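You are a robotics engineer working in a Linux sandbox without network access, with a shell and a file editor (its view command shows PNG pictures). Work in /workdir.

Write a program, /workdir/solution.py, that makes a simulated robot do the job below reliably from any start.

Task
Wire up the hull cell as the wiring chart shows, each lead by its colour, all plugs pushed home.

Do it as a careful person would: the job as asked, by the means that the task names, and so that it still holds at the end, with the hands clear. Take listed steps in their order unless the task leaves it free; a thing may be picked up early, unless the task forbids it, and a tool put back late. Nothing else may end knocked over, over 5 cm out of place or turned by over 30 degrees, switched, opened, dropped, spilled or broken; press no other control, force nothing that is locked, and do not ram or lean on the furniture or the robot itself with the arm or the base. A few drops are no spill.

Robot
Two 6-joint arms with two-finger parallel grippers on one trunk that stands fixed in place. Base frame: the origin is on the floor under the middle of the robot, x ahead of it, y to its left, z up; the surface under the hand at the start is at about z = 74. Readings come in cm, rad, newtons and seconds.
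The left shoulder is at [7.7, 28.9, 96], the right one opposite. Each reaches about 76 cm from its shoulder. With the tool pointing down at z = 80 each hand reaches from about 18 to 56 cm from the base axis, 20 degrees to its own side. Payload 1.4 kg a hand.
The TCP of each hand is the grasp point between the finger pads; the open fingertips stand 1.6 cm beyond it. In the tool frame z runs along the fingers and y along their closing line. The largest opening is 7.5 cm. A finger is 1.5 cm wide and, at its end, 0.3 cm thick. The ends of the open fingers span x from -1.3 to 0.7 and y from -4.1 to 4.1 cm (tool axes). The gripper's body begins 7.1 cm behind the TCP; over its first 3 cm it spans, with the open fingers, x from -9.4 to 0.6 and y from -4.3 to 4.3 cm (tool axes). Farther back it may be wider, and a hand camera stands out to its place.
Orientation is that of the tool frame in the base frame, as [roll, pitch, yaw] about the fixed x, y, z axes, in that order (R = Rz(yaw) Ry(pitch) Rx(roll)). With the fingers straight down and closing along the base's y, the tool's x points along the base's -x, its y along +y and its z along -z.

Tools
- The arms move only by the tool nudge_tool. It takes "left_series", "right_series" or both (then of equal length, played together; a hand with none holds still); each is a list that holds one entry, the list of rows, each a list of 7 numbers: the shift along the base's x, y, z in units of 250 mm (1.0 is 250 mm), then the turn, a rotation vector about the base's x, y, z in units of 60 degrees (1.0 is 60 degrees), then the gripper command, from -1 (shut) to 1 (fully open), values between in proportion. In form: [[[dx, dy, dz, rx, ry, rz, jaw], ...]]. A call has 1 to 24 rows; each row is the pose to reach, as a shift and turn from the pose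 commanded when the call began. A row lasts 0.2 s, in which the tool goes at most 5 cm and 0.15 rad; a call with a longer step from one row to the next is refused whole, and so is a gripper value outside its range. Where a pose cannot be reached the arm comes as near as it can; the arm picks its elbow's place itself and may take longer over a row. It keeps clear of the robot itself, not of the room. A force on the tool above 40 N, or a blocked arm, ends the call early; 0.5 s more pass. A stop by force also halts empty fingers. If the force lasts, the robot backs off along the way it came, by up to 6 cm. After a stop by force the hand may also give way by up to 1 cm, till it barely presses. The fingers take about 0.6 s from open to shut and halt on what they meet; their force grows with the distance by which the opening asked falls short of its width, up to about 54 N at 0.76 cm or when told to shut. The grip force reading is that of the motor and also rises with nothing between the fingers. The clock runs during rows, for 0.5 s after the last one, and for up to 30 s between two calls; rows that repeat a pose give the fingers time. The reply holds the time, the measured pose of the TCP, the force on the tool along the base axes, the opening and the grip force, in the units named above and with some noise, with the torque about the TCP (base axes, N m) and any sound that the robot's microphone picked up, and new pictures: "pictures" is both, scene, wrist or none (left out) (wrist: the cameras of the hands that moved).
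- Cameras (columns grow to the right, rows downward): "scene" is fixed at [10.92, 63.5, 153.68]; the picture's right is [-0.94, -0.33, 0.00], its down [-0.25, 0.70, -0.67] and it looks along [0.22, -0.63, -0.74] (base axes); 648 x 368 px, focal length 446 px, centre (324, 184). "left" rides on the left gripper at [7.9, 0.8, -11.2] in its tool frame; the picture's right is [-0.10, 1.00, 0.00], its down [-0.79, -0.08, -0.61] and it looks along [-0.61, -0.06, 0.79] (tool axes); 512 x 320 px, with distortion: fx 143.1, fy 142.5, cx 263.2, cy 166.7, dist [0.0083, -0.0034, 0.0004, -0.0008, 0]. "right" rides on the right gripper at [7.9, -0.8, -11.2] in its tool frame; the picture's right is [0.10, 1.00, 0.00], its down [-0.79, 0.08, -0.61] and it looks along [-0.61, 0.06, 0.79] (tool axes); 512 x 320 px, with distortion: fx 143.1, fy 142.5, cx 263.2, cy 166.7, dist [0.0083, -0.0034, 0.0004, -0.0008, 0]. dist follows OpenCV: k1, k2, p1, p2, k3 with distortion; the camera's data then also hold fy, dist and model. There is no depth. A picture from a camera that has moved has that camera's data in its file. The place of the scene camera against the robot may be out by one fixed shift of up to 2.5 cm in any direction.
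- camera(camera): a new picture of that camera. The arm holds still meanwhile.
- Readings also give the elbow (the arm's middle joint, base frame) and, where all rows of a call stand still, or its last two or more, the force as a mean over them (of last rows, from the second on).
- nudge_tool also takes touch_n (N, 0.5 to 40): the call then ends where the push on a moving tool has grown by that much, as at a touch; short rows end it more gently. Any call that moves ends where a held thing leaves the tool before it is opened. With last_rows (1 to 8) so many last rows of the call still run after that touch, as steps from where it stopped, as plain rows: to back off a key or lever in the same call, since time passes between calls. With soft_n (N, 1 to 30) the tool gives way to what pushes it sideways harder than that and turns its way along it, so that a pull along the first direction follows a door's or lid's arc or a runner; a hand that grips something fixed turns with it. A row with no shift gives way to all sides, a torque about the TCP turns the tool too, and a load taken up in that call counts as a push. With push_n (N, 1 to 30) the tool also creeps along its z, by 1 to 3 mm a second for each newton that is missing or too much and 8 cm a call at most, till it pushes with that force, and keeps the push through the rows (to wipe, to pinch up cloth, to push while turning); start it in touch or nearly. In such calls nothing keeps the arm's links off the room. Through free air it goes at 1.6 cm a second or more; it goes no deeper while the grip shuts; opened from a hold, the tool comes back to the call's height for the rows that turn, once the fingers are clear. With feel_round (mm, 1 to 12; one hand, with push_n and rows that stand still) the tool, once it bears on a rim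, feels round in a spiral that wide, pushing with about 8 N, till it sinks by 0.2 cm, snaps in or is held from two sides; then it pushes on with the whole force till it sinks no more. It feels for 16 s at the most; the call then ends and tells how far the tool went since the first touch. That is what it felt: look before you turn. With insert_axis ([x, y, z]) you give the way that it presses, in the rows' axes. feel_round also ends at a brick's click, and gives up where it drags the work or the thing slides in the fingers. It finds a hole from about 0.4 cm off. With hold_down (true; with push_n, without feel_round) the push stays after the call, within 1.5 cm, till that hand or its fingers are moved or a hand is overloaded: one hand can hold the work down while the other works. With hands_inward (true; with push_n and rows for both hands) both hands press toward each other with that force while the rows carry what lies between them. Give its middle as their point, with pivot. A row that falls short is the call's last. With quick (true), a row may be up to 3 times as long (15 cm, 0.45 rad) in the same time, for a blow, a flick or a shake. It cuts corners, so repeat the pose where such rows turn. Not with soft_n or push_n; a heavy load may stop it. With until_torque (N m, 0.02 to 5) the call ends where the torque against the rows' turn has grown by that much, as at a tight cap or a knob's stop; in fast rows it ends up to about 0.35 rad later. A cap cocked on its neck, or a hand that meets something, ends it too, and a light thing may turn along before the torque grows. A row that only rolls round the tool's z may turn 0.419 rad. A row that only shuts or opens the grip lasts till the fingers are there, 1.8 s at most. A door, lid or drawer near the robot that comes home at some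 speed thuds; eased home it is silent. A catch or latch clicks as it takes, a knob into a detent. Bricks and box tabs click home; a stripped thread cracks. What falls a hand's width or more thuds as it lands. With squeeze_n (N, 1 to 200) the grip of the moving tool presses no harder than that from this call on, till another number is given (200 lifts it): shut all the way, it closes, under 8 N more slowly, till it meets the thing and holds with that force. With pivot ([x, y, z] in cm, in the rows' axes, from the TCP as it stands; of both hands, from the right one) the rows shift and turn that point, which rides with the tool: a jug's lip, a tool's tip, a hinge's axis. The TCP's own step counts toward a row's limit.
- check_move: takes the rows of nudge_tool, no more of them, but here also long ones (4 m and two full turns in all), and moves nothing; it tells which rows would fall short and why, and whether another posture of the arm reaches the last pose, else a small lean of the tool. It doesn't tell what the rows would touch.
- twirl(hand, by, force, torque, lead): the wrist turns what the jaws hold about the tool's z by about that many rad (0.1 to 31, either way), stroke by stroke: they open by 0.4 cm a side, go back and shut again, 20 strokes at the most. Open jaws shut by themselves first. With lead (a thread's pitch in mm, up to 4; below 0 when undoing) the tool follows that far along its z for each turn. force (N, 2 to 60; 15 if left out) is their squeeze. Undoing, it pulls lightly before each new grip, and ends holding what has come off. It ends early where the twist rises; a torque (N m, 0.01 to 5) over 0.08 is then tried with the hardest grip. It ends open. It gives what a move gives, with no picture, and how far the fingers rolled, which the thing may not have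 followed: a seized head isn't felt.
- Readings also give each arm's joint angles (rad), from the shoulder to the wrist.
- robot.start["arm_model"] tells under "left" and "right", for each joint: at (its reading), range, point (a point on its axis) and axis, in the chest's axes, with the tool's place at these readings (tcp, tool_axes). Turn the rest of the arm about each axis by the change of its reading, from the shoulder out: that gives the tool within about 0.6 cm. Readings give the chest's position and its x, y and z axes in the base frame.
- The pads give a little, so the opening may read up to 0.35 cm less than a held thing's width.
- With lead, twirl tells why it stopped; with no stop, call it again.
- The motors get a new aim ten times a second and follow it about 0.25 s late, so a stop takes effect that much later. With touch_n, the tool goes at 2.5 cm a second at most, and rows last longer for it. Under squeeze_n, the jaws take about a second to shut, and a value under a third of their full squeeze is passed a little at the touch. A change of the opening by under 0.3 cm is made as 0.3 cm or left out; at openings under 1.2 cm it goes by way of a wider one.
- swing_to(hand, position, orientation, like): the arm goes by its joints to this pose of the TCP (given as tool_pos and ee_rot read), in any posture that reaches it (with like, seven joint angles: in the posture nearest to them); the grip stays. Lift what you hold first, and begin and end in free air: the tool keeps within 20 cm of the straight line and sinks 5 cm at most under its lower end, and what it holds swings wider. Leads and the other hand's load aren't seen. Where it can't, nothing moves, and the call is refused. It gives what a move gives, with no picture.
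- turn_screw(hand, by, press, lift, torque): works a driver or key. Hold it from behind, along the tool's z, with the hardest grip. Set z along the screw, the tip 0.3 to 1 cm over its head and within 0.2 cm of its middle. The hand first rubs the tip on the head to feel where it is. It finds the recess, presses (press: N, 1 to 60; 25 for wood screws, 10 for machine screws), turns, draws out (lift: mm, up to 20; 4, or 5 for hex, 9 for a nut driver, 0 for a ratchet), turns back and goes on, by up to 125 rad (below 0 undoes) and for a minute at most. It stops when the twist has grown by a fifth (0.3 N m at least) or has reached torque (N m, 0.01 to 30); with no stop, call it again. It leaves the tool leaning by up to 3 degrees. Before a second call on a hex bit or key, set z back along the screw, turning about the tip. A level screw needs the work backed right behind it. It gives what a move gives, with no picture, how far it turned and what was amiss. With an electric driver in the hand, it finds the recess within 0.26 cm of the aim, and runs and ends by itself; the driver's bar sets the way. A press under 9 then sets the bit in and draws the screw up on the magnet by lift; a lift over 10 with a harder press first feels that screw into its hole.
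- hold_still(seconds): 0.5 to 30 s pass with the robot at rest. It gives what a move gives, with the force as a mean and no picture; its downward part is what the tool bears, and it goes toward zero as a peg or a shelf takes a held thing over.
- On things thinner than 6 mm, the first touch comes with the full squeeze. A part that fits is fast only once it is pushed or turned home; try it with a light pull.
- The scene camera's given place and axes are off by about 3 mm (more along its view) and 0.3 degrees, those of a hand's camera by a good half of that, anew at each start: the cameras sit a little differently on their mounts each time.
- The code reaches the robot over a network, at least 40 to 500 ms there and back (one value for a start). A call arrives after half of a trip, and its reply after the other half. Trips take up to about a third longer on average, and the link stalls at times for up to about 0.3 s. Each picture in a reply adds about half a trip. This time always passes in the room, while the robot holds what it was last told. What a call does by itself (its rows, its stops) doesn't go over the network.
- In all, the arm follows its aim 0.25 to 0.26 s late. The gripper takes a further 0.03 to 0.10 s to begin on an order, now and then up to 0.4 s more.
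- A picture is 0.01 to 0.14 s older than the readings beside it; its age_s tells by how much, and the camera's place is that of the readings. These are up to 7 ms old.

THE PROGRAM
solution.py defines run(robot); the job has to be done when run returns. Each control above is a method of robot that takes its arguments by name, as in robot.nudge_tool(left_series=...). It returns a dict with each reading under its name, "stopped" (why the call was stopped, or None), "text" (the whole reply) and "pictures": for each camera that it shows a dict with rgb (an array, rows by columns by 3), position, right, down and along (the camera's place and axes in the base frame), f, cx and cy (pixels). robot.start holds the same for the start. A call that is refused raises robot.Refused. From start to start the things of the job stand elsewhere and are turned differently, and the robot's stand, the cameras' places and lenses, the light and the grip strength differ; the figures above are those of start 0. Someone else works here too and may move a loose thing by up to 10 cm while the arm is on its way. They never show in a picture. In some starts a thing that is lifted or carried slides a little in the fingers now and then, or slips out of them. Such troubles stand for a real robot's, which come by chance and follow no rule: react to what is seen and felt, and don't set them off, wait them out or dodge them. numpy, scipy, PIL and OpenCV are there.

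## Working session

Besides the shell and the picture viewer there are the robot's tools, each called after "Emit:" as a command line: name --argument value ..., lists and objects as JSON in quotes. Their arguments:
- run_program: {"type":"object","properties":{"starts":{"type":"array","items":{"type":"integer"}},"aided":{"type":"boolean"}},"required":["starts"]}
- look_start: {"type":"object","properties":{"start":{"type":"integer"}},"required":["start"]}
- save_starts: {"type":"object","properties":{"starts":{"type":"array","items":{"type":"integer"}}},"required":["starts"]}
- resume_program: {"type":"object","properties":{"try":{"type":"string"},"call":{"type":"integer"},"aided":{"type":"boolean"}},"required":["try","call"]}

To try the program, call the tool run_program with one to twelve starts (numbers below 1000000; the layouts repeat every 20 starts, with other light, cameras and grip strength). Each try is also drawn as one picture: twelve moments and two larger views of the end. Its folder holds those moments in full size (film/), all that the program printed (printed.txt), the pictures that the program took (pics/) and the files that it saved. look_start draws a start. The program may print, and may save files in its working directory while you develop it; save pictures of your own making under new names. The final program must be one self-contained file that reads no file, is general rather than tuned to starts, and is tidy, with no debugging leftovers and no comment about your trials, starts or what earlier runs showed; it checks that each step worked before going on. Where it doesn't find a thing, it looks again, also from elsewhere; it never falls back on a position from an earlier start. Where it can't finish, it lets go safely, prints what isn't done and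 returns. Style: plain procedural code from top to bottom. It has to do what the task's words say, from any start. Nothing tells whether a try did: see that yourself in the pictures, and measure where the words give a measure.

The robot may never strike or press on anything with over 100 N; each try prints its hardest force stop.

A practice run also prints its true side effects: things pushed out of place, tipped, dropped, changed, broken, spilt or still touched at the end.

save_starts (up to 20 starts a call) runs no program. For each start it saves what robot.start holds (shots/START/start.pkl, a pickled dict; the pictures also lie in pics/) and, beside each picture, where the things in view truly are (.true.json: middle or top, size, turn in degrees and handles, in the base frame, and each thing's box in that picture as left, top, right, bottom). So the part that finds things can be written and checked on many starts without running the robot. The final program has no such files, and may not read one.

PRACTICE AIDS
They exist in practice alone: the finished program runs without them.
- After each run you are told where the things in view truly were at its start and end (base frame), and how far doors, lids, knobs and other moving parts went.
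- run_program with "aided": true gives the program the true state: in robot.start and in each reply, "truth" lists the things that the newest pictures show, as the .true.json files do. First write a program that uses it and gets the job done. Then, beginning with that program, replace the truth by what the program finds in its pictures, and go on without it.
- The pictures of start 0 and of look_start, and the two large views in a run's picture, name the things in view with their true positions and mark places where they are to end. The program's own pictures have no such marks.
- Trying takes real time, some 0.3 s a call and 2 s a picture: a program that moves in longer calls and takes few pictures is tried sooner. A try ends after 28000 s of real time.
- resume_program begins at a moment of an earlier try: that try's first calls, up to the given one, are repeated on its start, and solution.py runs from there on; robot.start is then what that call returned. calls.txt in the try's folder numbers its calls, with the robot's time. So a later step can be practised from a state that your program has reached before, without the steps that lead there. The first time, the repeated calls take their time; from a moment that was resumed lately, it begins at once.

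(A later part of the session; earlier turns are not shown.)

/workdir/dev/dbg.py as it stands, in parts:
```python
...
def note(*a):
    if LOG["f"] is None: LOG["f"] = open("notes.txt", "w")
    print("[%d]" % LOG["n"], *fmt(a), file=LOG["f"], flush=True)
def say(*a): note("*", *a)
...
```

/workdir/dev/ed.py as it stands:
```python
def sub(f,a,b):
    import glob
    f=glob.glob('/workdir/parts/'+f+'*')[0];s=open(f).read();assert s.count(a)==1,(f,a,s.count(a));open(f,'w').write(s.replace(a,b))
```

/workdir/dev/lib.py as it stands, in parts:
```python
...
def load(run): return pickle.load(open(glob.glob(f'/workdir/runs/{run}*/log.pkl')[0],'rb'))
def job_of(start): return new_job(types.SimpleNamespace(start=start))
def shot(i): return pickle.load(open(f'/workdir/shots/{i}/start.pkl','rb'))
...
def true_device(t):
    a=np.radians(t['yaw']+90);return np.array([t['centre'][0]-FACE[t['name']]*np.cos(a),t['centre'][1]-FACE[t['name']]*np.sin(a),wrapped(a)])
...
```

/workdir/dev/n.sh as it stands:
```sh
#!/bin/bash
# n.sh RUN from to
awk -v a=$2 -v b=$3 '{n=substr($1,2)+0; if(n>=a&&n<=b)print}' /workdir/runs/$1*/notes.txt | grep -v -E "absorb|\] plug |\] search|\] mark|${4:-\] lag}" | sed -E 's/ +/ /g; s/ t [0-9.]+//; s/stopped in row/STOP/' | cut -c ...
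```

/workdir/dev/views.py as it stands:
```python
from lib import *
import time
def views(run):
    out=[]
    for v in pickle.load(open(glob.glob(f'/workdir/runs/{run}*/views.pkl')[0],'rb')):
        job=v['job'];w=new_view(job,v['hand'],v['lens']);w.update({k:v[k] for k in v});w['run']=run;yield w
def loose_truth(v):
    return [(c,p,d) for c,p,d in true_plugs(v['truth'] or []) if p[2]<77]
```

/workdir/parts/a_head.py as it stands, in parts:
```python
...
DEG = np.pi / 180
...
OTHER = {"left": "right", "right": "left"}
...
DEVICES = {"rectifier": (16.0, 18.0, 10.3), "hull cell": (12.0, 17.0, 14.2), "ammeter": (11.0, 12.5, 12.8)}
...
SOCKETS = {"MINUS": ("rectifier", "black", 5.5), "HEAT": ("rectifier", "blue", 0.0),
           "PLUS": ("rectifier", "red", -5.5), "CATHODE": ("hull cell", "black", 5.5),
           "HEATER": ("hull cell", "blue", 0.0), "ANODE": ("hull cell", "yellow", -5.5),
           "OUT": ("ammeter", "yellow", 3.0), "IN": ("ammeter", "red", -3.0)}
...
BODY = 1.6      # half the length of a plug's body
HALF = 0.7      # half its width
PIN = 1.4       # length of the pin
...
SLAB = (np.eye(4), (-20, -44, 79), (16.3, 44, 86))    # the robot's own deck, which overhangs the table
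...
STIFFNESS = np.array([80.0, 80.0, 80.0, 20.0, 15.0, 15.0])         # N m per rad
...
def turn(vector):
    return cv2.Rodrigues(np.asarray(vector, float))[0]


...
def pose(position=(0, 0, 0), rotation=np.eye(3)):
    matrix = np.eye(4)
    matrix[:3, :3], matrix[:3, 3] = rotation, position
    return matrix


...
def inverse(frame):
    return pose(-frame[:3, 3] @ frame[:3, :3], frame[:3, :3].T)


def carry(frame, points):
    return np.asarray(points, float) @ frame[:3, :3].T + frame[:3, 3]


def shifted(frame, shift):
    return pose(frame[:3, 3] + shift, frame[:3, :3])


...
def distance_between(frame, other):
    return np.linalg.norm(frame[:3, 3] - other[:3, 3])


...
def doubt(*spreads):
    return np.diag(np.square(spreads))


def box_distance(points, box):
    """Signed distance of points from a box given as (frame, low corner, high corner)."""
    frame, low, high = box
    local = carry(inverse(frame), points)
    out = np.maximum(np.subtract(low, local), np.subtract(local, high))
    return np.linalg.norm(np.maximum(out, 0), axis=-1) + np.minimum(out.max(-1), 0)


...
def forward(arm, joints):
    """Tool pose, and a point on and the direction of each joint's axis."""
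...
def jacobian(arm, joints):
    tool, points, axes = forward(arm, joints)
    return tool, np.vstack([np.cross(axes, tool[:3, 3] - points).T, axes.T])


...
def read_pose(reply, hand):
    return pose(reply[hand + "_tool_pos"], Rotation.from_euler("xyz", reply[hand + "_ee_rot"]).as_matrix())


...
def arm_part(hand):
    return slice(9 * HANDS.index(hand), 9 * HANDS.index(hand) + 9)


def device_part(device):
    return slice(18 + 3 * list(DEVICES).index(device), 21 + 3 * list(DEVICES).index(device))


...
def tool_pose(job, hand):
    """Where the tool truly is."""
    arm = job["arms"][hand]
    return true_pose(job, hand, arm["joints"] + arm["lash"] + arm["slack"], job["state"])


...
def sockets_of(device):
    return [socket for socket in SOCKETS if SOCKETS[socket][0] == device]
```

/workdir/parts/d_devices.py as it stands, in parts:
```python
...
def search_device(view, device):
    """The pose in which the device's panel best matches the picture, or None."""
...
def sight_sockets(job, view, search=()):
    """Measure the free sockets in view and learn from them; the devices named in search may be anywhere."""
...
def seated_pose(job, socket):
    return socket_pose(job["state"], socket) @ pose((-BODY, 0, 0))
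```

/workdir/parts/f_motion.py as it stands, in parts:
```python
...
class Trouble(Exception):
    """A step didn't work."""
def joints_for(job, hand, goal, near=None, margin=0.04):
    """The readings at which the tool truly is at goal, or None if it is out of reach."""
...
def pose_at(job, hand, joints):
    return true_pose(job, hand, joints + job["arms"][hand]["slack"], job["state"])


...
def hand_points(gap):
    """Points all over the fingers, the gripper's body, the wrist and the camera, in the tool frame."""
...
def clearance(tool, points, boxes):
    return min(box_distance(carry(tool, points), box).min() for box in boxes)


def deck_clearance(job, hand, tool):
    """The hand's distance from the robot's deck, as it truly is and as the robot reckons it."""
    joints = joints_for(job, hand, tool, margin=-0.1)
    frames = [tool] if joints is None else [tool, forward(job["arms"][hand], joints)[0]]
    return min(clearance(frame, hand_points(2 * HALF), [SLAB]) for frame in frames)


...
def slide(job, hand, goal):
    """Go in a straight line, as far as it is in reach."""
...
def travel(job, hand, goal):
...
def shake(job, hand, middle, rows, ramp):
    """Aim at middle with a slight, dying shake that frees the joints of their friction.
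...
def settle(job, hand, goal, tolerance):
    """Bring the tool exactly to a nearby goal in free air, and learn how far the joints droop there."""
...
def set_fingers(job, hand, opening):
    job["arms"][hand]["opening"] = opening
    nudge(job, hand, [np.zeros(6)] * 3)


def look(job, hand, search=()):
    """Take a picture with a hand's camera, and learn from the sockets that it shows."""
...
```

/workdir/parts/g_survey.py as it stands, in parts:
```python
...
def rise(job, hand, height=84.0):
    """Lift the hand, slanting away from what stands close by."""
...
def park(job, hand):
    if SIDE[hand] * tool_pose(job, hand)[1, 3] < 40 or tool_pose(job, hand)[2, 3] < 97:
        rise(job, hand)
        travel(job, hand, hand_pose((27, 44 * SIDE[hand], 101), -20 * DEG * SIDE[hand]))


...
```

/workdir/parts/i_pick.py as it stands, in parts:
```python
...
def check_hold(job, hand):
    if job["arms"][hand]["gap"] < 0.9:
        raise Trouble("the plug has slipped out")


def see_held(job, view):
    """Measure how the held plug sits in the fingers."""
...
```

```bash
cd /workdir/dev; cat > t24.py <<'E'
from lib import *
rows=[]
for d in sorted(glob.glob('/workdir/runs/02[2-9]*/log.pkl')):
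    L=pickle.load(open(d,'rb'))
    best={}
    for n,(a,kw,r) in enumerate(L):
        if a!='nudge_tool':continue
        h='left' if 'left_series' in kw else 'right'
        T=read_pose(r,h);P=carry(T,hand_points(1.4));D=box_distance(P,SLAB);c=D.min()
        oor=any('out of reach' in k for k in r)
        if oor or c<1.5:rows.append((c,d.split('/')[3],n,h,T[:3,3].round(1),hand_points(1.4)[D.argmin()].round(1),P[D.argmin()].round(1),carry(T,(-4.4,0,-17)).round(1),'OOR'*oor))
for r in sorted(rows,key=lambda r:r[0])[:16]+[r for r in rows if r[-1]]:print('%.2f'%r[0],*r[1:])
E
python t24.py; python -c "
from lib import *
j=job_of(shot(0));a=j['arms']['left'];print(a['low'],a['high'],a['points'],a['tool'])"
```

```text
-0.34 027_start2 84 left [32.2 13.3 81.8] [  9.9   2.  -13.3] [16.  10.  84.1] [23.7 10.1 96.9] OOR
-0.28 027_start2 145 left [30.9 21.3 82.4] [  9.9   2.  -13.3] [16.  14.  84.5] [23.2 16.3 97.4] OOR
-0.18 027_start2 85 left [32.4 13.  78.5] [  9.9   2.  -13.3] [16.1  9.8 80.8] [23.8 10.  93.6] 
1.15 026_start6 21 left [33.9 10.1 82.6] [  9.9   2.  -13.3] [17.4 12.1 84.9] [24.8 10.  97.7] 
1.20 026_start6 31 left [33.9 10.  82.9] [  9.9  -2.  -13.3] [17.5  8.1 85.1] [24.8 10.1 97.9] 
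1.21 026_start14 94 right [ 33.9 -10.1  82.8] [  9.9  -2.  -13.3] [ 17.5 -12.1  85.1] [ 24.9 -10.   97.9] 
1.23 026_start6 89 right [ 34. -10.  83.] [  9.9  -2.  -13.3] [ 17.5 -12.   85.1] [ 24.8 -10.   98. ] 
1.29 026_start6 94 right [ 34. -10.  83.] [  9.9   2.  -13.3] [17.6 -8.  85.1] [ 24.8 -10.   98. ] 
1.29 026_start6 26 left [34.  10.  83.1] [  9.9  -2.  -13.3] [17.6  8.  85.2] [24.9 10.  98.1] 
1.30 026_start14 31 left [34.1 10.  83. ] [  9.9   2.  -13.3] [17.6 12.  85.1] [24.8 10.  98. ] 
1.32 026_start14 84 right [ 34.1 -10.2  82.8] [  9.9  -2.  -13.3] [ 17.6 -12.2  85. ] [ 24.9 -10.2  97.8] 
1.37 026_start14 26 left [34.1  9.9 83.2] [  9.9  -2.  -13.3] [17.7  8.  85.2] [24.9 10.  98.1] 
1.40 026_start14 89 right [34.2 -9.8 83.1] [  9.9   2.  -13.3] [17.7 -7.9 85.2] [24.9 -9.9 98.1] 
1.43 026_start14 23 left [33.9  9.9 84.7] [  9.9  -2.  -13.3] [17.5  7.9 86.8] [24.8  9.9 99.7] 
1.44 026_start6 84 right [ 34.2 -10.   83.2] [  9.9  -2.  -13.3] [ 17.7 -12.   85.2] [ 25.  -10.   98.1] 
1.45 026_start14 21 left [34.2  9.8 83.1] [  9.9   2.  -13.3] [17.7 11.8 85.2] [25.   9.9 98.1] 
-0.34 027_start2 84 left [32.2 13.3 81.8] [  9.9   2.  -13.3] [16.  10.  84.1] [23.7 10.1 96.9] OOR
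-0.28 027_start2 145 left [30.9 21.3 82.4] [  9.9   2.  -13.3] [16.  14.  84.5] [23.2 16.3 97.4] OOR
7.94 027_start2 146 left [28.  34.2 80.7] [-1.9  4.6 -7.1] [24.2 29.8 87.1] [29.7 25.3 95.8] OOR
8.28 027_start2 147 left [28.1 35.2 80.9] [-1.9  4.6 -7.1] [24.5 30.6 87.3] [30.2 26.4 96. ] OOR
8.66 027_start2 149 left [28.1 36.4 81.3] [-1.9  4.6 -7.1] [24.8 31.6 87.7] [30.8 27.8 96.4] OOR
[-2.58 -1.54  0.03 -1.54  0.03 -2.06] [3.02 2.06 3.05 1.54 3.11 2.06] [[  5.99  30.    91.89]
 [  7.69  28.95  95.98]
 [ 14.16  24.96 121.26]
 [ 35.56  11.76 123.32]
 [ 38.97   9.67 115.95]
 [ 35.61  11.7  112.39]] [[-1.    0.    0.   31.22]
 [ 0.    1.   -0.01 11.56]
 [-0.   -0.01 -1.   99.29]
 [ 0.    0.    0.    1.  ]]
```

```bash
cd /workdir/runs; for d in 027* 028*; do echo $d $(stat -c %y $d/notes.txt | cut -c12-19) $(ls $d/pics | wc -l) $(tail -1 $d/calls.txt | cut -c1-60) "$(grep plugged $d/printed.txt | cut -c1-200)"; done; ls 027_start2; cd ../dev; python u3.py 027_start2 027_start3 027_start7 2>&1 | tail -50 | cut -c1-130
```

```text
027_start10 23:16:38 260 524 1165.3 s nudge_tool [524] plugged 6 steps 7 cpu 100 ["the plug isn't where it was", "the hand didn't get there", "the hand didn't get there", 'the arm was stopped: stopped', 'the arm was stopped: stopped', "the hand didn
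027_start2 22:50:55 80 156 406.7 s nudge_tool [156] plugged 3 steps 4 cpu 12 ["the hand didn't get there"]
027_start3 23:10:22 242 450 1021.7 s nudge_tool [450] plugged 6 steps 10 cpu 42 ['the arm was stopped: stopped', "the hand didn't get there", "the hand didn't get there", "the hand didn't get there"]
027_start7 23:14:29 200 480 1157.2 s camera [480] plugged 6 steps 10 cpu 31 ["the plug won't go in", 'the arm was stopped: stopped', 'the arm was stopped: stopped', 'the arm was stopped: stopped']
028_start10 23:34:18 116 182 315.5 s nudge_tool 
028_start14 23:39:48 146 275 571.4 s camera 
028_start4 23:39:58 138 267 547.2 s camera 
028_start6 23:43:30 138 314 715.8 s camera 
calls.txt
film
film.png
log.pkl
marks.pkl
notes.txt
pics
printed.txt
solution.py
views.pkl
miss start2 74 red 26 
miss start3 75 blue 29 
miss start3 314 black 23 0.92/0.97/0.00
miss start3 340 black 30 0.83/1.06/0.00
miss start3 361 black 30 0.97/0.66/0.02
miss start3 363 black 26 0.94/0.97/0.08
fp start3 366 black 33 [ 17.95 -11.6 ] 0.74/0.63/0.35
fp start3 392 black 27 [ 15.77 -35.43] 0.76/0.51/0.35
fp start3 414 black 28 [17.02 26.95] 0.99/0.56/0.35
miss start7 124 blue 18 0.79/0.22/0.35
miss start7 158 red 25 
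miss start7 158 blue 30 
miss start7 315 yellow 27 
miss start7 319 yellow 25 
miss start7 402 yellow 19 0.68/0.41/0.79
miss start7 404 yellow 26 
miss start7 409 yellow 28 
miss start7 421 yellow 28 
miss start7 471 yellow 25 
miss start7 473 yellow 28 
[(('black', 'far', False), 6), (('black', 'far', True), 14), (('black', 'fp'), 3), (('black', 'near', False), 1), (('black', 'near
```

View /workdir/tmp/a.png

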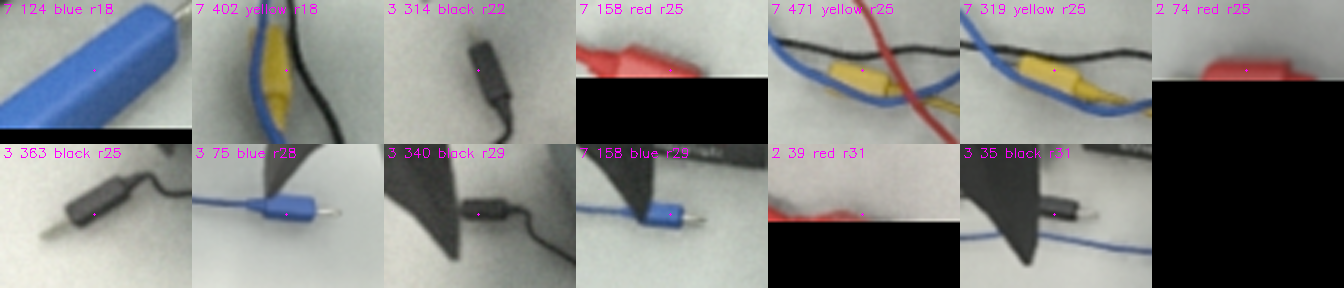

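```bash
cd /workdir; grep -E '\] \*' runs/027_start3/notes.txt | cut -c1-150 | grep -v -E "held|lined|entered|gripped"
```

```text
[31] * devices [46.57 29.8   0.12 48.35 10.49  0.01 50.28 -7.41 -0.12]
[31] * search ['black', 'blue', 'yellow', 'red'] False
[44] * STEP yellow [33.74 23.72] 87 right ANODE skew/tilt/lean [0, 46, 0]   clutter 0.00 cost 0.00 share 0.79 r 31
[48] * STEP yellow [33.57 24.47] 87 right ANODE skew/tilt/lean [0, 46, 0]   clutter 0.00 cost 0.00 share 0.88 r 18
[70] * snap 20 1.88
[73] * search ['yellow', 'blue', 'black'] True
[75] * STEP yellow [ 33.49 -20.35] -59 left OUT skew/tilt/lean [0, 46, 0]   clutter 0.00 cost 0.00 share 0.92 r 28
[79] * STEP yellow [ 33.41 -20.38] -58 left OUT skew/tilt/lean [0, 46, 0]   clutter 0.00 cost 0.00 share 0.89 r 19
[101] * snap 23 1.45
[104] * STEP blue [ 41.17 -16.17] -89 left HEATER skew/tilt/lean [0, 46, 0]   clutter 0.00 cost 0.01 share 0.96 r 21
[106] * STEP blue [ 40.94 -16.32] -91 left HEATER skew/tilt/lean [0, 46, 0]   clutter 0.00 cost 0.00 share 0.91 r 19
[129] * snap 32 1.79
[132] * search ['blue', 'black'] True
[134] * STEP blue [41.62 31.49] 94 left HEAT skew/tilt/lean [-12, 46, 0]   clutter 0.00 cost 0.23 share 0.87 r 27
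[136] * STEP blue [41.63 31.5 ] 94 left HEAT skew/tilt/lean [-25, 46, 0]   clutter 0.35 cost 2.75 share 0.94 r 20
[161] * TROUBLE the arm was stopped: stopped in row 2 (left hand): the force on the tool passed its limit at 40 N (the readings are from after the sto
[169] * STEP blue [42.57 31.78] 66 left HEAT skew/tilt/lean [0, 46, 0]   clutter 0.00 cost 1.50 share 0.80 r 20
[171] * STEP blue [42.56 31.76] 65 left HEAT skew/tilt/lean [0, 46, 0]   clutter 0.38 cost 3.39 share 0.94 r 19
[191] * snap 20 1.23
[194] * STEP red [29.36 38.43] 88 left PLUS skew/tilt/lean [0, 46, 0]   clutter 0.00 cost 0.00 share 0.89 r 24
[196] * STEP red [29.53 38.2 ] 88 left PLUS skew/tilt/lean [12, 46, 0]   clutter 0.21 cost 1.30 share 0.91 r 20
[219] * snap 23 1.37
[222] * search ['red', 'black'] True
[224] * STEP red [ 28.03 -21.7 ] -81 left IN skew/tilt/lean [0, 46, 0]   clutter 0.00 cost 0.00 share 0.96 r 29
[226] * STEP red [ 27.97 -21.99] -81 left IN skew/tilt/lean [0, 46, 0]   clutter 0.00 cost 0.00 share 0.95 r 19
[248] * snap 20 1.58
[251] * search ['black'] False
[264] * search ['black'] False
[276] * STEP black [50.3  46.05] 81 left shift skew/tilt/lean [0, 0, 0]   clutter 0.00 cost 3.50 share 0.90 r 32
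[279] * STEP black [50.36 46.05] 83 left shift skew/tilt/lean [0, 0, 0]   clutter 0.00 cost 2.50 share 0.98 r 21
[288] * TROUBLE the hand didn't get there
[295] * STEP black [51.36 45.89] 66 left shift skew/tilt/lean [0, 0, 0]  high clutter 0.00 cost 6.05 share 0.91 r 22
[297] * STEP black [51.3  45.92] 68 left shift skew/tilt/lean [0, 0, 0]  high clutter 0.00 cost 5.05 share 0.97 r 21
[307] * TROUBLE the hand didn't get there
[314] * STEP black [44.19 -0.41] -96 left shift skew/tilt/lean [0, 0, 30]   clutter 0.40 cost 10.49 share 0.74 r 29
[317] * STEP black [44.64  3.3 ] -87 left shift skew/tilt/lean [-20, -15, 15]   clutter 0.58 cost 9.93 share 0.79 r 20
[327] * TROUBLE the hand didn't get there
[333] * search ['black'] False
[345] * search ['black'] False
[356] * search ['black'] False
[368] * STEP black [ 17.95 -11.6 ] 90 right shift skew/tilt/lean [0, 0, 30]   clutter 0.00 cost 10.23 share 0.63 r 33
[370] * search ['black'] False
[384] * search ['black'] False
[399] * search ['black'] False
[414] * STEP black [17.02 26.95] 93 left shift skew/tilt/lean [0, -15, -40] back  clutter 0.00 cost 12.32 share 0.56 r 28
[416] * search ['black'] False
[431] * search ['black'] False
[450] * plugged 6 steps 10 cpu 42 ['the arm was stopped: stopped', "the hand didn't get there", "the hand didn't get there", "the hand didn't get ther
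```

```bash
cd /workdir; for d in runs/024* runs/027*; do echo -n "$(basename $d): "; grep -E '\* (STEP|snap|NO snap|entered)' $d/notes.txt | awk '/STEP/{for(i=1;i<=NF;i++) if($i=="skew/tilt/lean") s=$(i-1)} /entered/{e=$4} /\* snap/{printf "%s:%s/%s(%s) ", s,$4,$5,e} /NO snap/{printf "%s:NO%s/%s(%s) ", s,$5,$6,e}'; echo; done; grep -h -E "\* R (down|nodown|closed|wiggle)" runs/028_start4/notes.txt | head -24 | cut -c1-130
```

```text
024_start14: HEATER:19/[(3) HEAT:29/[0.5(1) MINUS:19/[0.21(2) OUT:23/[(1) ANODE:15/[(1) IN:26/[(0) 
024_start6: HEATER:17/[(5) CATHODE:23/[(2) HEAT:19/[-0.02(1) MINUS:21/[(2) OUT:26/[(12) 
027_start10: HEAT:26/1.30(0) MINUS:32/1.35(0) ANODE:23/1.46(6) PLUS:NO38/1.28(2) IN:29/1.46(1) OUT:23/1.32(0) HEATER:NO38/1.82(0) HEATER:23/1.43(0) 
027_start2: HEATER:20/1.61(0) HEAT:20/1.32(0) CATHODE:23/1.74(1) 
027_start3: ANODE:20/1.88(1) OUT:23/1.45(0) HEATER:32/1.79(0) HEAT:20/1.23(0) PLUS:23/1.37(0) IN:20/1.58(0) 
027_start7: CATHODE:NO38/5.23(5) CATHODE:NO35/2.71(0) CATHODE:26/1.85(0) MINUS:23/1.30(0) HEAT:20/1.34(0) HEATER:23/1.38(1) OUT:29/1.78(3) PLUS:23/1.41(0) 
[96] * R down 14 W [11.43 -0.93 -2.21 -0.01 -0.05 -0.02] pin [-0.16  0.21  0.16] 
[97] * R down 17 W [14.93 -0.78 -5.58  0.09 -0.09  0.07] pin [-0.09  0.25  0.13] 
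[99] * R down 20 W [12.68  1.94 -5.5  -0.03  0.08 -0.16] pin [0.33 0.29 0.07] SNAP true -1 [0.14 0.1  0.  ] [0.31 0.13 0.  ] [62.9
[121] * R closed 14 W [ 9.27  1.76 -3.95 -0.11  0.02 -0.1 ] pin [-0.21  0.15  0.12] 
[122] * R closed 17 W [12.69  0.04 -3.72 -0.01  0.05 -0.04] pin [-0.15  0.07  0.15] 
[124] * R closed 20 W [13.29  0.3  -7.04  0.05 -0.06 -0.  ] pin [0.19 0.05 0.05] SNAP true 0 [0.14 0.1  0.  ] [0.41 0.11 0.  ] [62
[146] * R nodown 14 W [10.   -0.1   3.72  0.08  0.12 -0.01] pin [-0.09  0.18  0.31] 
[147] * R nodown 17 W [14.72  0.32  3.05  0.04  0.18 -0.05] pin [-0.02  0.2   0.34] 
[148] * R nodown 20 W [12.39  1.2   3.73 -0.06  0.24 -0.09] pin [0.05 0.21 0.39] 
[207] * R closed 14 W [ 9.79  1.78 -2.27 -0.16  0.3  -0.12] pin [-0.34  0.1   0.14] 
[208] * R closed 17 W [12.59 -0.92 -5.08 -0.05  0.14 -0.02] pin [-0.33  0.23  0.09] 
[209] * R closed 20 W [15.46  0.93 -6.5  -0.02  0.06 -0.14] pin [-0.31  0.18  0.08] 
[210] * R closed 23 W [14.19  0.89 -9.57 -0.11 -0.13 -0.11] pin [-0.3   0.18  0.01] 
[212] * R closed 26 W [19.72 -0.05 -9.14 -0.06 -0.03 -0.14] pin [-0.26  0.1   0.03]  true -5 [-0.47  0.09  0.2 ] [-0.31  0.02  0.4
[214] * R wiggle 0.30 W [17.36  0.17 -5.71  0.03  0.03 -0.07] pin [-0.28  0.05  0.07] 
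[216] * R wiggle 0.50 W [17.73 -0.79 -5.51 -0.04  0.02 -0.02] pin [-0.24  0.04  0.07] 
[219] * R wiggle 0.80 W [15.07  2.87 -5.79 -0.22 -0.08 -0.18] pin [-0.21  0.03  0.07]  true -4 [-0.47  0.09  0.2 ] [-0.21  0.01  0
[249] * R nodown 14 W [ 8.84  1.56  2.3  -0.09  0.01 -0.06] pin [-0.42 -0.05  0.16] 
[250] * R nodown 17 W [12.88  0.08  2.8  -0.06  0.06  0.09] pin [-0.34 -0.03  0.2 ] 
[251] * R nodown 20 W [14.09  0.24  3.39 -0.08  0.16  0.06] pin [-0.27 -0.04  0.25] 
[252] * R nodown 23 W [17.39 -0.9   3.9  -0.1   0.08  0.08] pin [-0.19 -0.03  0.28] 
```

```bash
cd /workdir; cat > parts/j_insert.py <<'E'
# ---------------------------------------------------------------- pushing a plug home

# Pitch and yaw about the pin, in degrees, that are tried when a plug wedges in its socket.
TWISTS = [(0, 0), (2.5, 0), (-2.5, 0), (0, 2.2), (0, -2.2), (5, 0), (-5, 0),
          (2.5, 2.2), (2.5, -2.2), (-2.5, -2.2), (-2.5, 2.2), (0, 4.4), (0, -4.4)]


def plugging_pose(job, hand, socket, place, twist=(0, 0)):
    """The tool's pose when the held plug lies along the socket's axis, at place from its seat."""
    tip = pose((BODY + PIN, 0, 0))
    plug = seated_pose(job, socket) @ tip @ pose(place, turn(np.r_[0, twist] * DEG)) @ inverse(tip)
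    return plug @ inverse(job["arms"][hand]["held"]["grip"])


def pin_place(job, hand, socket):
    """How far the held plug's pin is from where it is when seated, in the device's axes."""
    plug = inverse(seated_pose(job, socket)) @ tool_pose(job, hand) @ job["arms"][hand]["held"]["grip"]
    return carry(plug, (BODY + PIN, 0, 0)) - (BODY + PIN, 0, 0)


def press(job, hand, socket, place, force, rows=12, twist=(0, 0)):
    """Aim the joints so that with the pin at place they give just that force, and the plug stays straight."""
    arm = job["arms"][hand]
    joints = joints_for(job, hand, plugging_pose(job, hand, socket, place, twist), arm["joints"], 0)
    if joints is not None:
        tool, slope = jacobian(arm, joints)
        force = seated_pose(job, socket)[:3, :3] @ force
        lever = carry(tool @ arm["held"]["grip"], (BODY, 0, 0)) - tool[:3, 3]
        torque = slope.T @ np.r_[force, np.cross(lever, force)] / 100
        with contextlib.suppress(Trouble):    # a stop only ends this push
            shake(job, hand, joints + arm["droop"] + torque / STIFFNESS, rows, 2)
    check_hold(job, hand)
    return pin_place(job, hand, socket)


def loosen_device(job, device, shift, swing):
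    """Allow for the device having moved by about this much."""
    part = device_part(device)
    job["covariance"][part, part] += doubt(shift, shift, swing)


def sight_socket(job, hand, socket):
    """Look at the socket; if it isn't where it was, search for its device."""
    device = SOCKETS[socket][0]
    view = look(job, hand)
    if socket not in view["sighting"][3]:
        loosen_device(job, device, 0.7, 5 * DEG)
        view["sighting"] = sight_sockets(job, view)
    if socket not in view["sighting"][3] and search_device(view, device) is not None:
        loosen_device(job, device, 6, 20 * DEG)
        view["sighting"] = sight_sockets(job, view, [device])
    return view


def standing_back(job, hand, socket, side, height):
    """The tool's pose with the pin some way before the socket, as far as the robot's deck leaves room."""
    for back in (6.4, 5.5, 4.7, 4.0, 3.4):
        tool = plugging_pose(job, hand, socket, (-back, side, height))
        joints = joints_for(job, hand, tool, margin=-0.1)
        if clearance(tool, hand_points(2 * HALF), [SLAB]) > 1.2 and (joints is None or deck_gap(job, hand, joints) > 1.2):
            break
    return tool


def line_up(job, hand, socket):
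    """Bring the pin just before the socket, seeing both in one picture on the way."""
    if np.linalg.norm(pin_place(job, hand, socket)) < 3:
        slide(job, hand, standing_back(job, hand, socket, 0, 0))
    rings = set()
    for side in (0, 0, 4, -4):
        before = seated_pose(job, socket)
        if distance_between(tool_pose(job, hand), standing_back(job, hand, socket, side, 0)) > 2:
            travel(job, hand, standing_back(job, hand, socket, side, 3))
        slide(job, hand, standing_back(job, hand, socket, side, -0.5 - 1.2 * bool(rings)))
        check_hold(job, hand)
        view = sight_socket(job, hand, socket)
        see_held(job, view)
        rings = set(view["sighting"][3]) | {None}
        if rings & set(sockets_of(SOCKETS[socket][0])) and distance_between(before, seated_pose(job, socket)) < 1.5:
            break
    else:
        raise Trouble("the socket is not to be seen")
    settle(job, hand, plugging_pose(job, hand, socket, (-PIN - 1.2, 0, -2.0)), 0.5)
    view = look(job, hand)
    see_held(job, view)
    say("lined up", socket in rings, socket in view["sighting"][3], len(view["sighting"][3]))
    settle(job, hand, plugging_pose(job, hand, socket, (-PIN - 1.0, 0, 0)), 0.25)


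def likeliest_spot(tried, spread):
    """Where the hole most likely is, given where the pin has stood on the panel."""
    spots = np.array(list(itertools.product(np.arange(-0.7, 0.71, 0.05), repeat=2)))
    chance = np.exp(-0.5 * ((spots / spread) ** 2).sum(1))
    for spot in tried:
        chance *= 1 - 0.9 * np.exp(-0.5 * ((spots - spot) ** 2).sum(1) / 0.15 ** 2)
    return spots[chance.argmax()]


def has_snapped(job):
    return any("snap" in sound for sound in job["sounds"])


def find_hole(job, hand, socket):
    """Rub the pin lightly over the panel till a firmer push makes it sink in.

    Returns how deep the panel's face lies, and whether the pin is in.
    """
    tried, depths, target, lead, face = [], [], np.zeros(2), np.zeros(2), np.inf
    place = press(job, hand, socket, (0.3 - PIN, 0, 0), (1, 0, 0))
    for _ in range(12):
        lead = np.clip(lead + 0.6 * (target - place[1:]), -0.6, 0.6)
        place = press(job, hand, socket, (place[0] + 0.2, *(target + lead)), (1, 0, 0))
        pushed = press(job, hand, socket, place + (0.2, 0, 0), (12, 0, -3), 8)
        face = min(face, place[0])
        note("rub", target, lead, place, pushed)
        if pushed[0] > min(face + 0.55, np.median(depths or [np.inf]) + 0.3) or has_snapped(job):
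            say("entered", len(tried), place, pushed)
            return face, True
        tried.append(place[1:])
        depths.append(pushed[0])
        target = likeliest_spot(tried, 0.2)
    return face, False


def push_home(job, hand, socket, face):
    """Push till the plug snaps in. Where it wedges, ease off, turn it a little about the pin and push again.

    Bearing down as well keeps a light device from sliding.
    """
    rounds = [((0, 0), (17, 21, 24))] + [(twist, (24,)) for twist in TWISTS[1:]] + [(twist, (28,)) for twist in TWISTS[:5]]
    place = pin_place(job, hand, socket)
    for twist, forces in rounds:
        if len(forces) == 1:
            place = press(job, hand, socket, place, (4, 0, 0), 7, twist)
        depth = place[0]
        for force in forces:
            if has_snapped(job):
                return
            depth = press(job, hand, socket, (depth + 0.2, *place[1:]), (force, 0, -10), 6, twist)[0]
            say("push", twist, force, depth - face, "SNAP" * has_snapped(job))
            if not 0.55 < depth - face < 2.4 or has_snapped(job):
                return
        place = np.r_[depth - 0.2, place[1:]]


def draw_out(job, hand, socket, face):
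    """Work the pin out of the socket without dragging the device along. Whether it is out."""
    place = pin_place(job, hand, socket)
    for force, twist in itertools.product(((-6, 0, 1.5), (-10, 0, -3)), TWISTS):
        if place[0] < face - 0.3:
            return True
        place = press(job, hand, socket, place - (0.3, 0, 0), force, 7, twist)
        say("pull", twist, force, place[0] - face)
    return False


def plug_in(job, hand, socket):
    """Carry the held plug to the socket, push it home and let go of it."""
    for _ in range(2):
        line_up(job, hand, socket)
        job["sounds"] = []
        face, entered = find_hole(job, hand, socket)
        if entered:
            push_home(job, hand, socket, face)
        say("snap" if has_snapped(job) else "NO snap", entered)
        loosen_device(job, SOCKETS[socket][0], 0.1, 0.7 * DEG)
        press(job, hand, socket, pin_place(job, hand, socket) - (0.3, 0, 0), (0, 0, 0), 6)
        if has_snapped(job) or not draw_out(job, hand, socket, face):
            job["plugged"].add(socket)
            job["wedged"] |= set() if has_snapped(job) else {socket}
            job["arms"][hand]["held"] = None
            set_fingers(job, hand, 3.0)
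            slide(job, hand, shifted(tool_pose(job, hand), seated_pose(job, socket)[:3, :3] @ (-3, 0, 5)))
            return
    raise Trouble("the plug won't go in")


E
cd dev; python - <<'E'
from ed import sub
sub('a','import functools\n','import contextlib\nimport functools\n')
sub('a','"found": set(), "plugged": set(), "loose": [], "decoys": [], "misses": [],','"found": set(), "plugged": set(), "wedged": set(), "loose": [], "decoys": [], "misses": [], "sounds": [],')
sub('a','''    job["reply"] = reply
''','''    job["reply"] = reply
    job["sounds"] += [str(reply["heard"])] if reply.get("heard") else []
''')
sub('f','''def deck_clearance(job, hand, tool):
    """The hand's distance from the robot's deck, as it truly is and as the robot reckons it."""
    joints = joints_for(job, hand, tool, margin=-0.1)
    frames = [tool] if joints is None else [tool, forward(job["arms"][hand], joints)[0]]
    return min(clearance(frame, hand_points(2 * HALF), [SLAB]) for frame in frames)
''','''def deck_gap(job, hand, joints):
    """The hand's distance from the deck as the robot reckons it; the robot won't go where there is none."""
    return clearance(forward(job["arms"][hand], joints)[0], hand_points(2 * HALF), [SLAB])
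''')
sub('f','''            for frame in (start, goal)]

    def is_clear(path):
        for joints in path or []:
            tool = pose_at(job, hand, joints)
''','''            for frame in (start, goal)]
    least_gap = min(0.7, deck_gap(job, hand, arm["joints"]) - 0.1)

    def is_clear(path):
        for joints in path or []:
            tool = pose_at(job, hand, joints)
            if deck_gap(job, hand, joints) < least_gap:
                return False
''')
sub('f','''    if job["reply"]["stopped"]:
        job["arms"][hand]["aim"] = job["arms"][hand]["joints"]
        raise Trouble("the arm was stopped: " + str(job["reply"]["stopped"]))
''','''    why = job["reply"]["stopped"] or next((key for key in job["reply"] if "out of reach" in key), None)
    if why:
        job["arms"][hand]["aim"] = job["arms"][hand]["joints"]
        raise Trouble(str(why))
''')
sub('f','''    arm = job["arms"][hand]
    rows, frames = [arm["aim"]], [forward(arm, arm["aim"])[0]]
''','''    arm = job["arms"][hand]
    aims = list(np.clip(aims, arm["low"] + 0.025, arm["high"] - 0.025))
    rows, frames = [arm["aim"]], [forward(arm, arm["aim"])[0]]
''')
sub('h','''        if joints is None or joints[2] < 0.35:
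            return False
    return True
''','''        if joints is None or joints[2] < 0.35 or deck_gap(job, hand, joints) < 1:
            return False
    return True
''')
sub('g','''    park(job, OTHER[hand])
    try:
        rise(job, hand)
''','''    try:
        park(job, OTHER[hand])
        rise(job, hand)
''')
E
python u3.py 027_start10 2>&1 | grep -E "^miss|^\[" | cut -c1-100 | head -40; grep -E '\] \*' ../runs/027_start10/notes.txt | cut -c1-130 | grep -v -E "held|lined|entered|gripped" | head -60
```

```text
miss start10 47 blue 18 
miss start10 50 black 27 
miss start10 84 red 21 
miss start10 84 yellow 20 
miss start10 84 blue 20 
miss start10 109 black 27 1.07/0.95/0.17
miss start10 112 yellow 29 0.87/0.95/0.24
miss start10 117 black 27 
miss start10 203 yellow 29 0.77/0.95/0.05
miss start10 221 red 30 0.93/0.92/0.17
miss start10 318 black 28 0.69/0.29/0.35
[(('black', 'far', False), 5), (('black', 'far', True), 4), (('black', 'fp'), 25), (('black', 'near'
[31] * devices [ 51.72  22.31   0.12  50.11   1.18   0.18  56.42 -15.36  -0.03]
[31] * search ['black', 'blue', 'yellow', 'red'] False
[44] * STEP blue [ 42.98 -24.19] -90 left HEATER skew/tilt/lean [12, 46, 0]   clutter 0.03 cost 0.36 share 0.93 r 30
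[47] * STEP blue [43.77 22.66] 91 left HEAT skew/tilt/lean [-12, 46, 0]   clutter 0.13 cost 0.90 share 0.94 r 31
[50] * STEP blue [43.58 22.8 ] 88 left HEAT skew/tilt/lean [-12, 46, 0]   clutter 0.05 cost 0.49 share 0.95 r 21
[72] * snap 26 1.30
[75] * search ['blue', 'black'] True
[80] * STEP blue [ 42.01 -17.06] -71 left HEATER skew/tilt/lean [0, 46, 0]   clutter 0.00 cost 0.01 share 0.93 r 27
[84] * STEP blue [ 43.53 -21.04] -74 left HEATER skew/tilt/lean [0, 46, 0]   clutter 0.00 cost 0.00 share 0.96 r 22
[87] * TROUBLE the plug isn't where it was
[88] * search ['blue'] True
[99] * search ['blue'] True
[109] * search ['blue'] True
[119] * STEP black [42.9 33.6] 101 left MINUS skew/tilt/lean [-12, 46, 0]   clutter 0.00 cost 0.23 share 0.94 r 30
[122] * STEP black [42.99 33.62] 101 left MINUS skew/tilt/lean [-12, 46, 0]   clutter 0.00 cost 0.23 share 0.98 r 20
[152] * snap 32 1.35
[155] * search ['black', 'blue'] True
[169] * search ['black', 'blue'] True
[187] * search ['black', 'blue'] True
[205] * search ['black', 'blue'] True
[223] * STEP yellow [29.84 19.29] 105 right ANODE skew/tilt/lean [0, 46, 0]   clutter 0.00 cost 0.00 share 0.92 r 29
[226] * STEP yellow [29.53 19.96] 107 right ANODE skew/tilt/lean [0, 46, 0]   clutter 0.03 cost 0.17 share 0.96 r 20
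[259] * snap 23 1.46
[262] * STEP red [32.5  37.07] 88 left PLUS skew/tilt/lean [0, 46, 0]   clutter 0.00 cost 0.00 share 0.84 r 33
[266] * STEP red [32.48 35.88] 89 left PLUS skew/tilt/lean [0, 46, 0]   clutter 0.05 cost 0.25 share 0.95 r 20
[296] * NO snap 38 1.28
[311] * TROUBLE the hand didn't get there
[315] * STEP red [ 31.11 -19.12] -90 right IN skew/tilt/lean [25, 46, 0]   clutter 0.02 cost 1.10 share 0.93 r 33
[318] * STEP red [ 31.04 -22.36] -77 right IN skew/tilt/lean [12, 46, 0]   clutter 0.00 cost 0.23 share 0.92 r 22
[343] * snap 29 1.46
[346] * STEP yellow [ 38.17 -32.  ] -58 right OUT skew/tilt/lean [-25, 46, 0]   clutter 0.10 cost 1.48 share 0.88 r 30
[348] * STEP yellow [ 38.21 -31.9 ] -59 right OUT skew/tilt/lean [0, 46, 0]   clutter 0.00 cost 0.00 share 0.94 r 20
[369] * snap 23 1.32
[372] * STEP blue [37.94 -5.86] -64 left HEATER skew/tilt/lean [0, 46, 0]   clutter 0.01 cost 0.04 share 0.89 r 21
[376] * STEP blue [37.87 -6.21] -63 left HEATER skew/tilt/lean [0, 46, 0]   clutter 0.57 cost 2.83 share 0.82 r 21
[404] * NO snap 38 1.82
[419] * snap 23 1.43
[422] * search ['red'] False
[433] * STEP black [41.83 34.7 ] -21 left CATHODE skew/tilt/lean [0, 46, 0]   clutter 0.00 cost 2.40 share 1.02 r 31
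[434] * TROUBLE the hand didn't get there
[434] * STEP black [41.83 34.7 ] -21 left CATHODE skew/tilt/lean [12, 46, 0]   clutter 0.00 cost 3.63 share 1.02 r 31
[436] * STEP black [41.64 33.06] -20 left CATHODE skew/tilt/lean [12, 46, 0]   clutter 0.00 cost 1.23 share 0.76 r 22
[437] * TROUBLE the arm was stopped: stopped in row 7 (left hand): the force on the tool passed its limit at 40 N (the readings ar
[437] * STEP black [41.64 33.06] -20 left CATHODE skew/tilt/lean [-12, 46, 0]   clutter 0.00 cost 2.23 share 0.76 r 22
[439] * STEP black [42.42 31.54] -13 left CATHODE skew/tilt/lean [-12, 46, 0]   clutter 0.00 cost 2.23 share 0.56 r 23
[440] * TROUBLE the arm was stopped: stopped in row 8 (left hand): the force on the tool passed its limit at 40 N (the readings ar
[441] * STEP black [40.98 58.62] 177 left shift skew/tilt/lean [0, 0, 0] back  clutter 0.00 cost 5.21 share 0.53 r 31
[443] * STEP black [42.42 31.54] -13 left shift skew/tilt/lean [0, 20, 0]   clutter 0.00 cost 5.43 share 0.56 r 23
[444] * TROUBLE the hand didn't get there
[444] * STEP black [44.69 19.37] -51 left CATHODE skew/tilt/lean [-12, 46, 15]   clutter 0.37 cost 6.28 share 0.51 r 30
[445] * TROUBLE the hand didn't get there
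[445] * STEP black [44.69 19.37] -51 left shift skew/tilt/lean [-40, 0, 15]   clutter 0.27 cost 7.93 share 0.51 r 30
[446] * TROUBLE the hand didn't get there
[446] * STEP black [44.69 19.37] -51 left shift skew/tilt/lean [-40, -15, 15]   clutter 0.27 cost 9.31 share 0.51 r 30
[447] * TROUBLE the hand didn't get there
[447] * STEP red [36.43 19.38] -13 left PLUS skew/tilt/lean [0, 46, 0]   clutter 0.07 cost 1.84 share 0.75 r 28
[448] * TROUBLE the hand didn't get there
[448] * STEP red [36.43 19.38] -13 left PLUS skew/tilt/lean [12, 46, 0]   clutter 0.17 cost 3.56 share 0.75 r 28
[450] * STEP red [37.15 23.64] -18 left PLUS skew/tilt/lean [-12, 46, 0]   clutter 0.67 cost 5.07 share 0.78 r 22
[451] * TROUBLE the hand didn't get there
```

```bash
cd /workdir; awk '{n=substr($1,2)+0; if(n>=74&&n<=112)print}' runs/027_start10/notes.txt | grep -E "absorb|plug blue|close" | cut -c1-150; cd dev; cat > t25.py <<'E'
from views import *
for v in views(sys.argv[1]):
    if int(sys.argv[2])<=v['n']<=int(sys.argv[3]):
        job=v['job'];T=v['truth'] or []
        print(v['n'],v['hand'][0],v['tool'][:3,3].round(0),'st',(job['state'][arm_part(v['hand'])][:6]/DEG).round(1),[ (t['name'][:3],(job['state'][device_part(t['name'])]-true_device(t))[:2].round(1).tolist()) for t in T if t['name'] in DEVICES],[(c,p[:2].round(1).tolist()) for c,p,d in loose_truth(v) if c==sys.argv[4]])
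E
python t25.py 027_start10 74 112 blue | cut -c1-220; cat t22.py
```

```text
[78] absorb ['IN'] [0.8]
[80] absorb ['CATHODE', 'ANODE', 'IN'] [0.6 0.1 1.1]
[80] plug blue [ 42.  -17.   74.7] 1.11 0.93 0.70 [ 42.01 -17.06  74.69] -71.29 26.73
[84] plug blue [ 44.   -22.25  74.7 ] 1.12 0.96 1.00 [ 43.53 -21.04  74.9 ] -73.62 22.47
[87] absorb ['IN'] [3.1]
[87] close (np.float64(0.24675324675324675), array([-0.1 , -0.72, -0.82]), array([ 42.81, -21.24,  74.1 ]))
[92] absorb ['CATHODE', 'HEATER', 'ANODE', 'OUT'] [0.2 0.4 0.9 1.3]
[92] plug blue [ 42.   -17.25  74.7 ] 1.13 0.97 0.76 [ 41.89 -17.12  74.74] -71.92 26.72
[94] absorb ['OUT', 'IN'] [1.3 1.4]
[94] plug blue [ 42.  -17.   74.7] 1.15 0.88 0.81 [ 41.91 -16.83  74.64] -71.04 33.67
[97] absorb ['MINUS', 'PLUS'] [1.8 1.8]
[99] absorb ['MINUS'] [0.9]
[102] absorb ['IN'] [1.]
[102] plug blue [ 42.   -17.25  74.7 ] 1.09 0.88 0.54 [ 41.93 -16.99  74.65] -72.32 25.78
[104] absorb ['IN'] [1.3]
[107] absorb ['MINUS', 'PLUS'] [1.1 1. ]
[112] absorb ['IN'] [1.2]
[112] plug blue [ 41.75 -17.    74.7 ] 0.98 0.90 0.32 [ 41.81 -17.    74.7 ] -72.19 30.05
78 r [ 42. -40.  88.] st [ 0.4  0.7  0.1 -0.8 -0.5  2.5] [('amm', [-1.7, 0.5])] [('blue', [43.6, -17.7])]
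80 r [ 42. -24.  88.] st [ 0.5  0.7  0.2 -0.8 -0.5  2.5] [('amm', [-1.7, 0.5]), ('hul', [-1.8, 0.4])] [('blue', [43.6, -17.7])]
84 l [ 42. -17.  83.] st [-1.   0.4  0.7  7.7 -1.   1. ] [('amm', [-1.7, 0.5]), ('hul', [-1.8, 0.4]), ('rec', [-1.9, 0.3])] [('blue', [43.6, -17.7])]
87 l [ 44. -19.  78.] st [-1.1  0.5  0.7  7.7 -1.1  0.9] [('amm', [-1.8, 0.4]), ('hul', [-1.7, 0.3])] [('blue', [43.6, -17.7])]
92 r [ 41. -24.  88.] st [ 0.4  0.8  0.2 -0.9 -0.5  2.6] [('amm', [-1.8, 0.4]), ('hul', [-1.7, 0.3]), ('rec', [-1.9, 0.3])] [('blue', [43.6, -17.7])]
94 r [ 41. -40.  88.] st [ 0.4  0.8  0.1 -0.9 -0.5  2.6] [('amm', [-1.8, 0.4]), ('rec', [-1.9, 0.3])] [('blue', [43.6, -17.7])]
97 l [42. 23. 88.] st [-1.1  0.4  0.6  7.7 -1.1  0.9] [('rec', [-1.9, 0.2]), ('hul', [-1.7, 0.3])] [('blue', [43.6, -17.7])]
99 l [41. 40. 88.] st [-1.1  0.4  0.7  7.7 -1.1  0.9] [] [('blue', [43.6, -17.7])]
102 r [ 42. -24.  86.] st [ 0.4  0.8  0.2 -0.9 -0.5  2.6] [('amm', [-1.8, 0.4]), ('hul', [-1.8, 0.3])] [('blue', [43.6, -17.7])]
104 r [ 42. -40.  86.] st [ 0.4  0.7  0.2 -0.9 -0.5  2.6] [('amm', [-1.8, 0.4])] [('blue', [43.6, -17.7])]
107 l [42. 24. 86.] st [-1.1  0.4  0.6  7.8 -1.2  0.9] [('rec', [-2.0, 0.2]), ('hul', [-1.8, 0.3])] [('blue', [43.6, -17.7])]
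109 l [42. 40. 86.] st [-1.1  0.4  0.6  7.8 -1.2  0.9] [] [('blue', [43.6, -17.7])]
112 r [ 42. -24.  90.] st [ 0.4  0.7  0.3 -0.9 -0.5  2.6] [('amm', [-1.8, 0.4]), ('hul', [-1.7, 0.3])] [('blue', [43.6, -17.7])]
from lib import *
# t22.py RUN n1 n2 ... : whole views
V={v['n']:v for v in pickle.load(open(glob.glob(f'/workdir/runs/{sys.argv[1]}*/views.pkl')[0],'rb'))}
ims=[]
for n in map(int,sys.argv[2:]):
    v=V[min(V,key=lambda k:abs(k-n))]
    ims.append(label(np.ascontiguousarray(cv2.resize((255*(v['lens']['rgb'][::-1,::-1,::-1]/255.)**.75).astype(np.uint8),None,fx=1.4,fy=1.4,interpolation=cv2.INTER_CUBIC)),str(v['n'])))
sheet(ims,2)
print(list(V))
```

```bash
cd /workdir; bash dev/n.sh 027_start10 80 88 XXX; cd dev; python t22.py 027_start10 84 87 >/dev/null; python - <<'E'
from lib import *
L=load('027_start10')
for n in (47,50,81,82,83,85,86): 
    r=L[n][2]; print(n,r.get('left_joint angles'),r.get('left_elbow'),r.get('left_ee_rot'))
E
cat kin.py | head -50; ls
```

```text
[80] * STEP blue [ 42.01 -17.06] -71 left HEATER skew/tilt/lean [0, 46, 0] clutter 0.00 cost 0.01 share 0.93 r 27
[81] r 16 [27.57, -44.27, 100.92] F [0.7, 1.4, -2.7] gap 7.49 0.00 
[81] lag right [ -6.77 -10.54 -10.04 4.11 -1.83 -8.43]
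[82] l 24 [38.37, -3.91, 90.01] F [-5.2, 4.7, -1.1] gap 3.00 0.10 
[83] l 10 [41.65, -20.67, 85.59] F [-8.5, 13.4, -2.2] gap 3.00 0.10 
[83] lag left [ 4.01 32.92 -52.72 31.6 -9.45 -8.87]
[84] * STEP blue [ 43.53 -21.04] -74 left HEATER skew/tilt/lean [0, 46, 0] clutter 0.00 cost 0.00 share 0.96 r 22
[85] l 4 [43.33, -22.14, 82.95] F [8.4, -11.2, -2.2] gap 3.00 0.10 
[85] lag left [ -0.7 -32.52 14.87 -3.5 -9.45 3.16]
[86] l 3 [43.14, -22.69, 81.51] F [1.2, -1.2, 2.2] gap 3.00 0.00 
[86] lag left [ 6.8 19.94 9.36 1.72 6.46 -2.7 ]
[87] close (np.float64(0.24675324675324675), array([-0.1 , -0.72, -0.82]), array([ 42.81, -21.24, 74.1 ]))
[87] * TROUBLE the plug isn't where it was
[88] l 5 [43.04, -22.42, 86.83] F [0.1, 2.1, -3.2] gap 3.00 0.10 
[88] lag left [ 3.48 -19.16 -6.02 2.57 2.81 -0.38]
[88] * search ['blue'] True
[88] look_from there is no clear way
47 None None None
50 None None None
81 [-0.464, -0.016, 0.0, 1.714, 1.304, 1.592, -0.843] [7.4, 30.7, 122.4] [3.023, 0.077, 2.761]
82 [0.785, 0.489, 0.0, 1.573, 0.569, 1.449, -0.225] [16.18, 19.79, 119.32] [3.135, 0.525, 2.096]
83 [0.939, 1.108, 0.0, 0.723, 0.665, 1.421, -0.3] [21.1, 9.3, 107.8] [3.06, 0.656, 1.826]
85 [0.901, 1.011, 0.0, 1.176, 0.044, 1.304, -0.291] [21.09, 10.89, 109.99] [3.02, 0.934, 1.758]
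86 [0.911, 1.037, 0.0, 1.199, -0.031, 1.314, -0.3] [21.21, 10.51, 109.38] [2.979, 0.951, 1.717]
import numpy as np, pickle, json
from scipy.spatial.transform import Rotation as Rot
def rv(v): return Rot.from_rotvec(v).as_matrix()
def hand_rot(yaw,tilt,roll=0.0):
    return rv([0,0,yaw])@rv([roll,0,0])@rv([0,-tilt,0])@np.diag([-1.,1,-1])
IDX=[0,1,3,4,5,6]
def fk(m,q,ch=np.array([0,0,96.])):
    R=np.eye(3);t=np.zeros(3);pts=[];axs=[]
    for k,i in enumerate(IDX):
        p=R@np.array(m['point'][i])+t;a=R@np.array(m['axis'][i]);a/=np.linalg.norm(a)
        pts.append(p+ch);axs.append(a)
        Q=rv(a*(q[k]-m['at'][i]));R=Q@R;t=Q@(t-p)+p
    return R@np.array(m['tcp'])+t+ch,R@np.array(m['tool_axes']).T,np.array(pts),np.array(axs)
def ik(m,p,R,q=None,it=60):
    lo,hi=np.array(m['range'])[IDX].T
    if q is None:q=np.array(m['at'])[IDX]
    q=q.copy()
    for _ in range(it):
        pp,RR,pts,axs=fk(m,q)
        e=np.r_[(p-pp)/20,Rot.from_matrix(R@RR.T).as_rotvec()]
        if np.abs(e).max()<1e-4:break
        J=np.vstack([np.cross(axs,pp-pts).T/20,axs.T])
        dq=np.linalg.solve(J.T@J+1e-3*np.eye(6),J.T@e)
        q=np.clip(q+dq*min(1,.3/np.abs(dq).max()),lo,hi)
    return q,np.linalg.norm(e[:3])*20,np.linalg.norm(e[3:])
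def things(i):
    T={}
    for c in ('scene','left','right'):
        for t in json.load(open(f'/workdir/shots/{i}/pics/000_{c}.true.json'))['things']:
            T[(t['name'],tuple(t['centre']))]=t
    return [t for k,t in sorted(T.items())]
ba.py
ba2.py
ba3.py
base.py
dbg.py
e1.py
e2.py
e3.py
e4.py
e5.py
ed.py
full.py
ins.py
kin.py
lib.py
mont.py
n.sh
reach.py
t1.py
t10.py
t11.py
t12.py
t13.py
t14.py
t15.py
t16.py
t17.py
t18.py
t19.py
t2.py
t20.py
t21.py
t22.py
t23.py
t24.py
t25.py
t3.py
t4.py
t5.py
t6.py
t7.py
t8.py
t9.py
u1.py
u2.py
u3.py
u4.py
u5.py
u6.py
u7.py
u8.py
u9.py
views.py
vis.py
x1.py
x2.py
x3.py
x4.py
x5.py
x6.py
x7.py
x8.py
```

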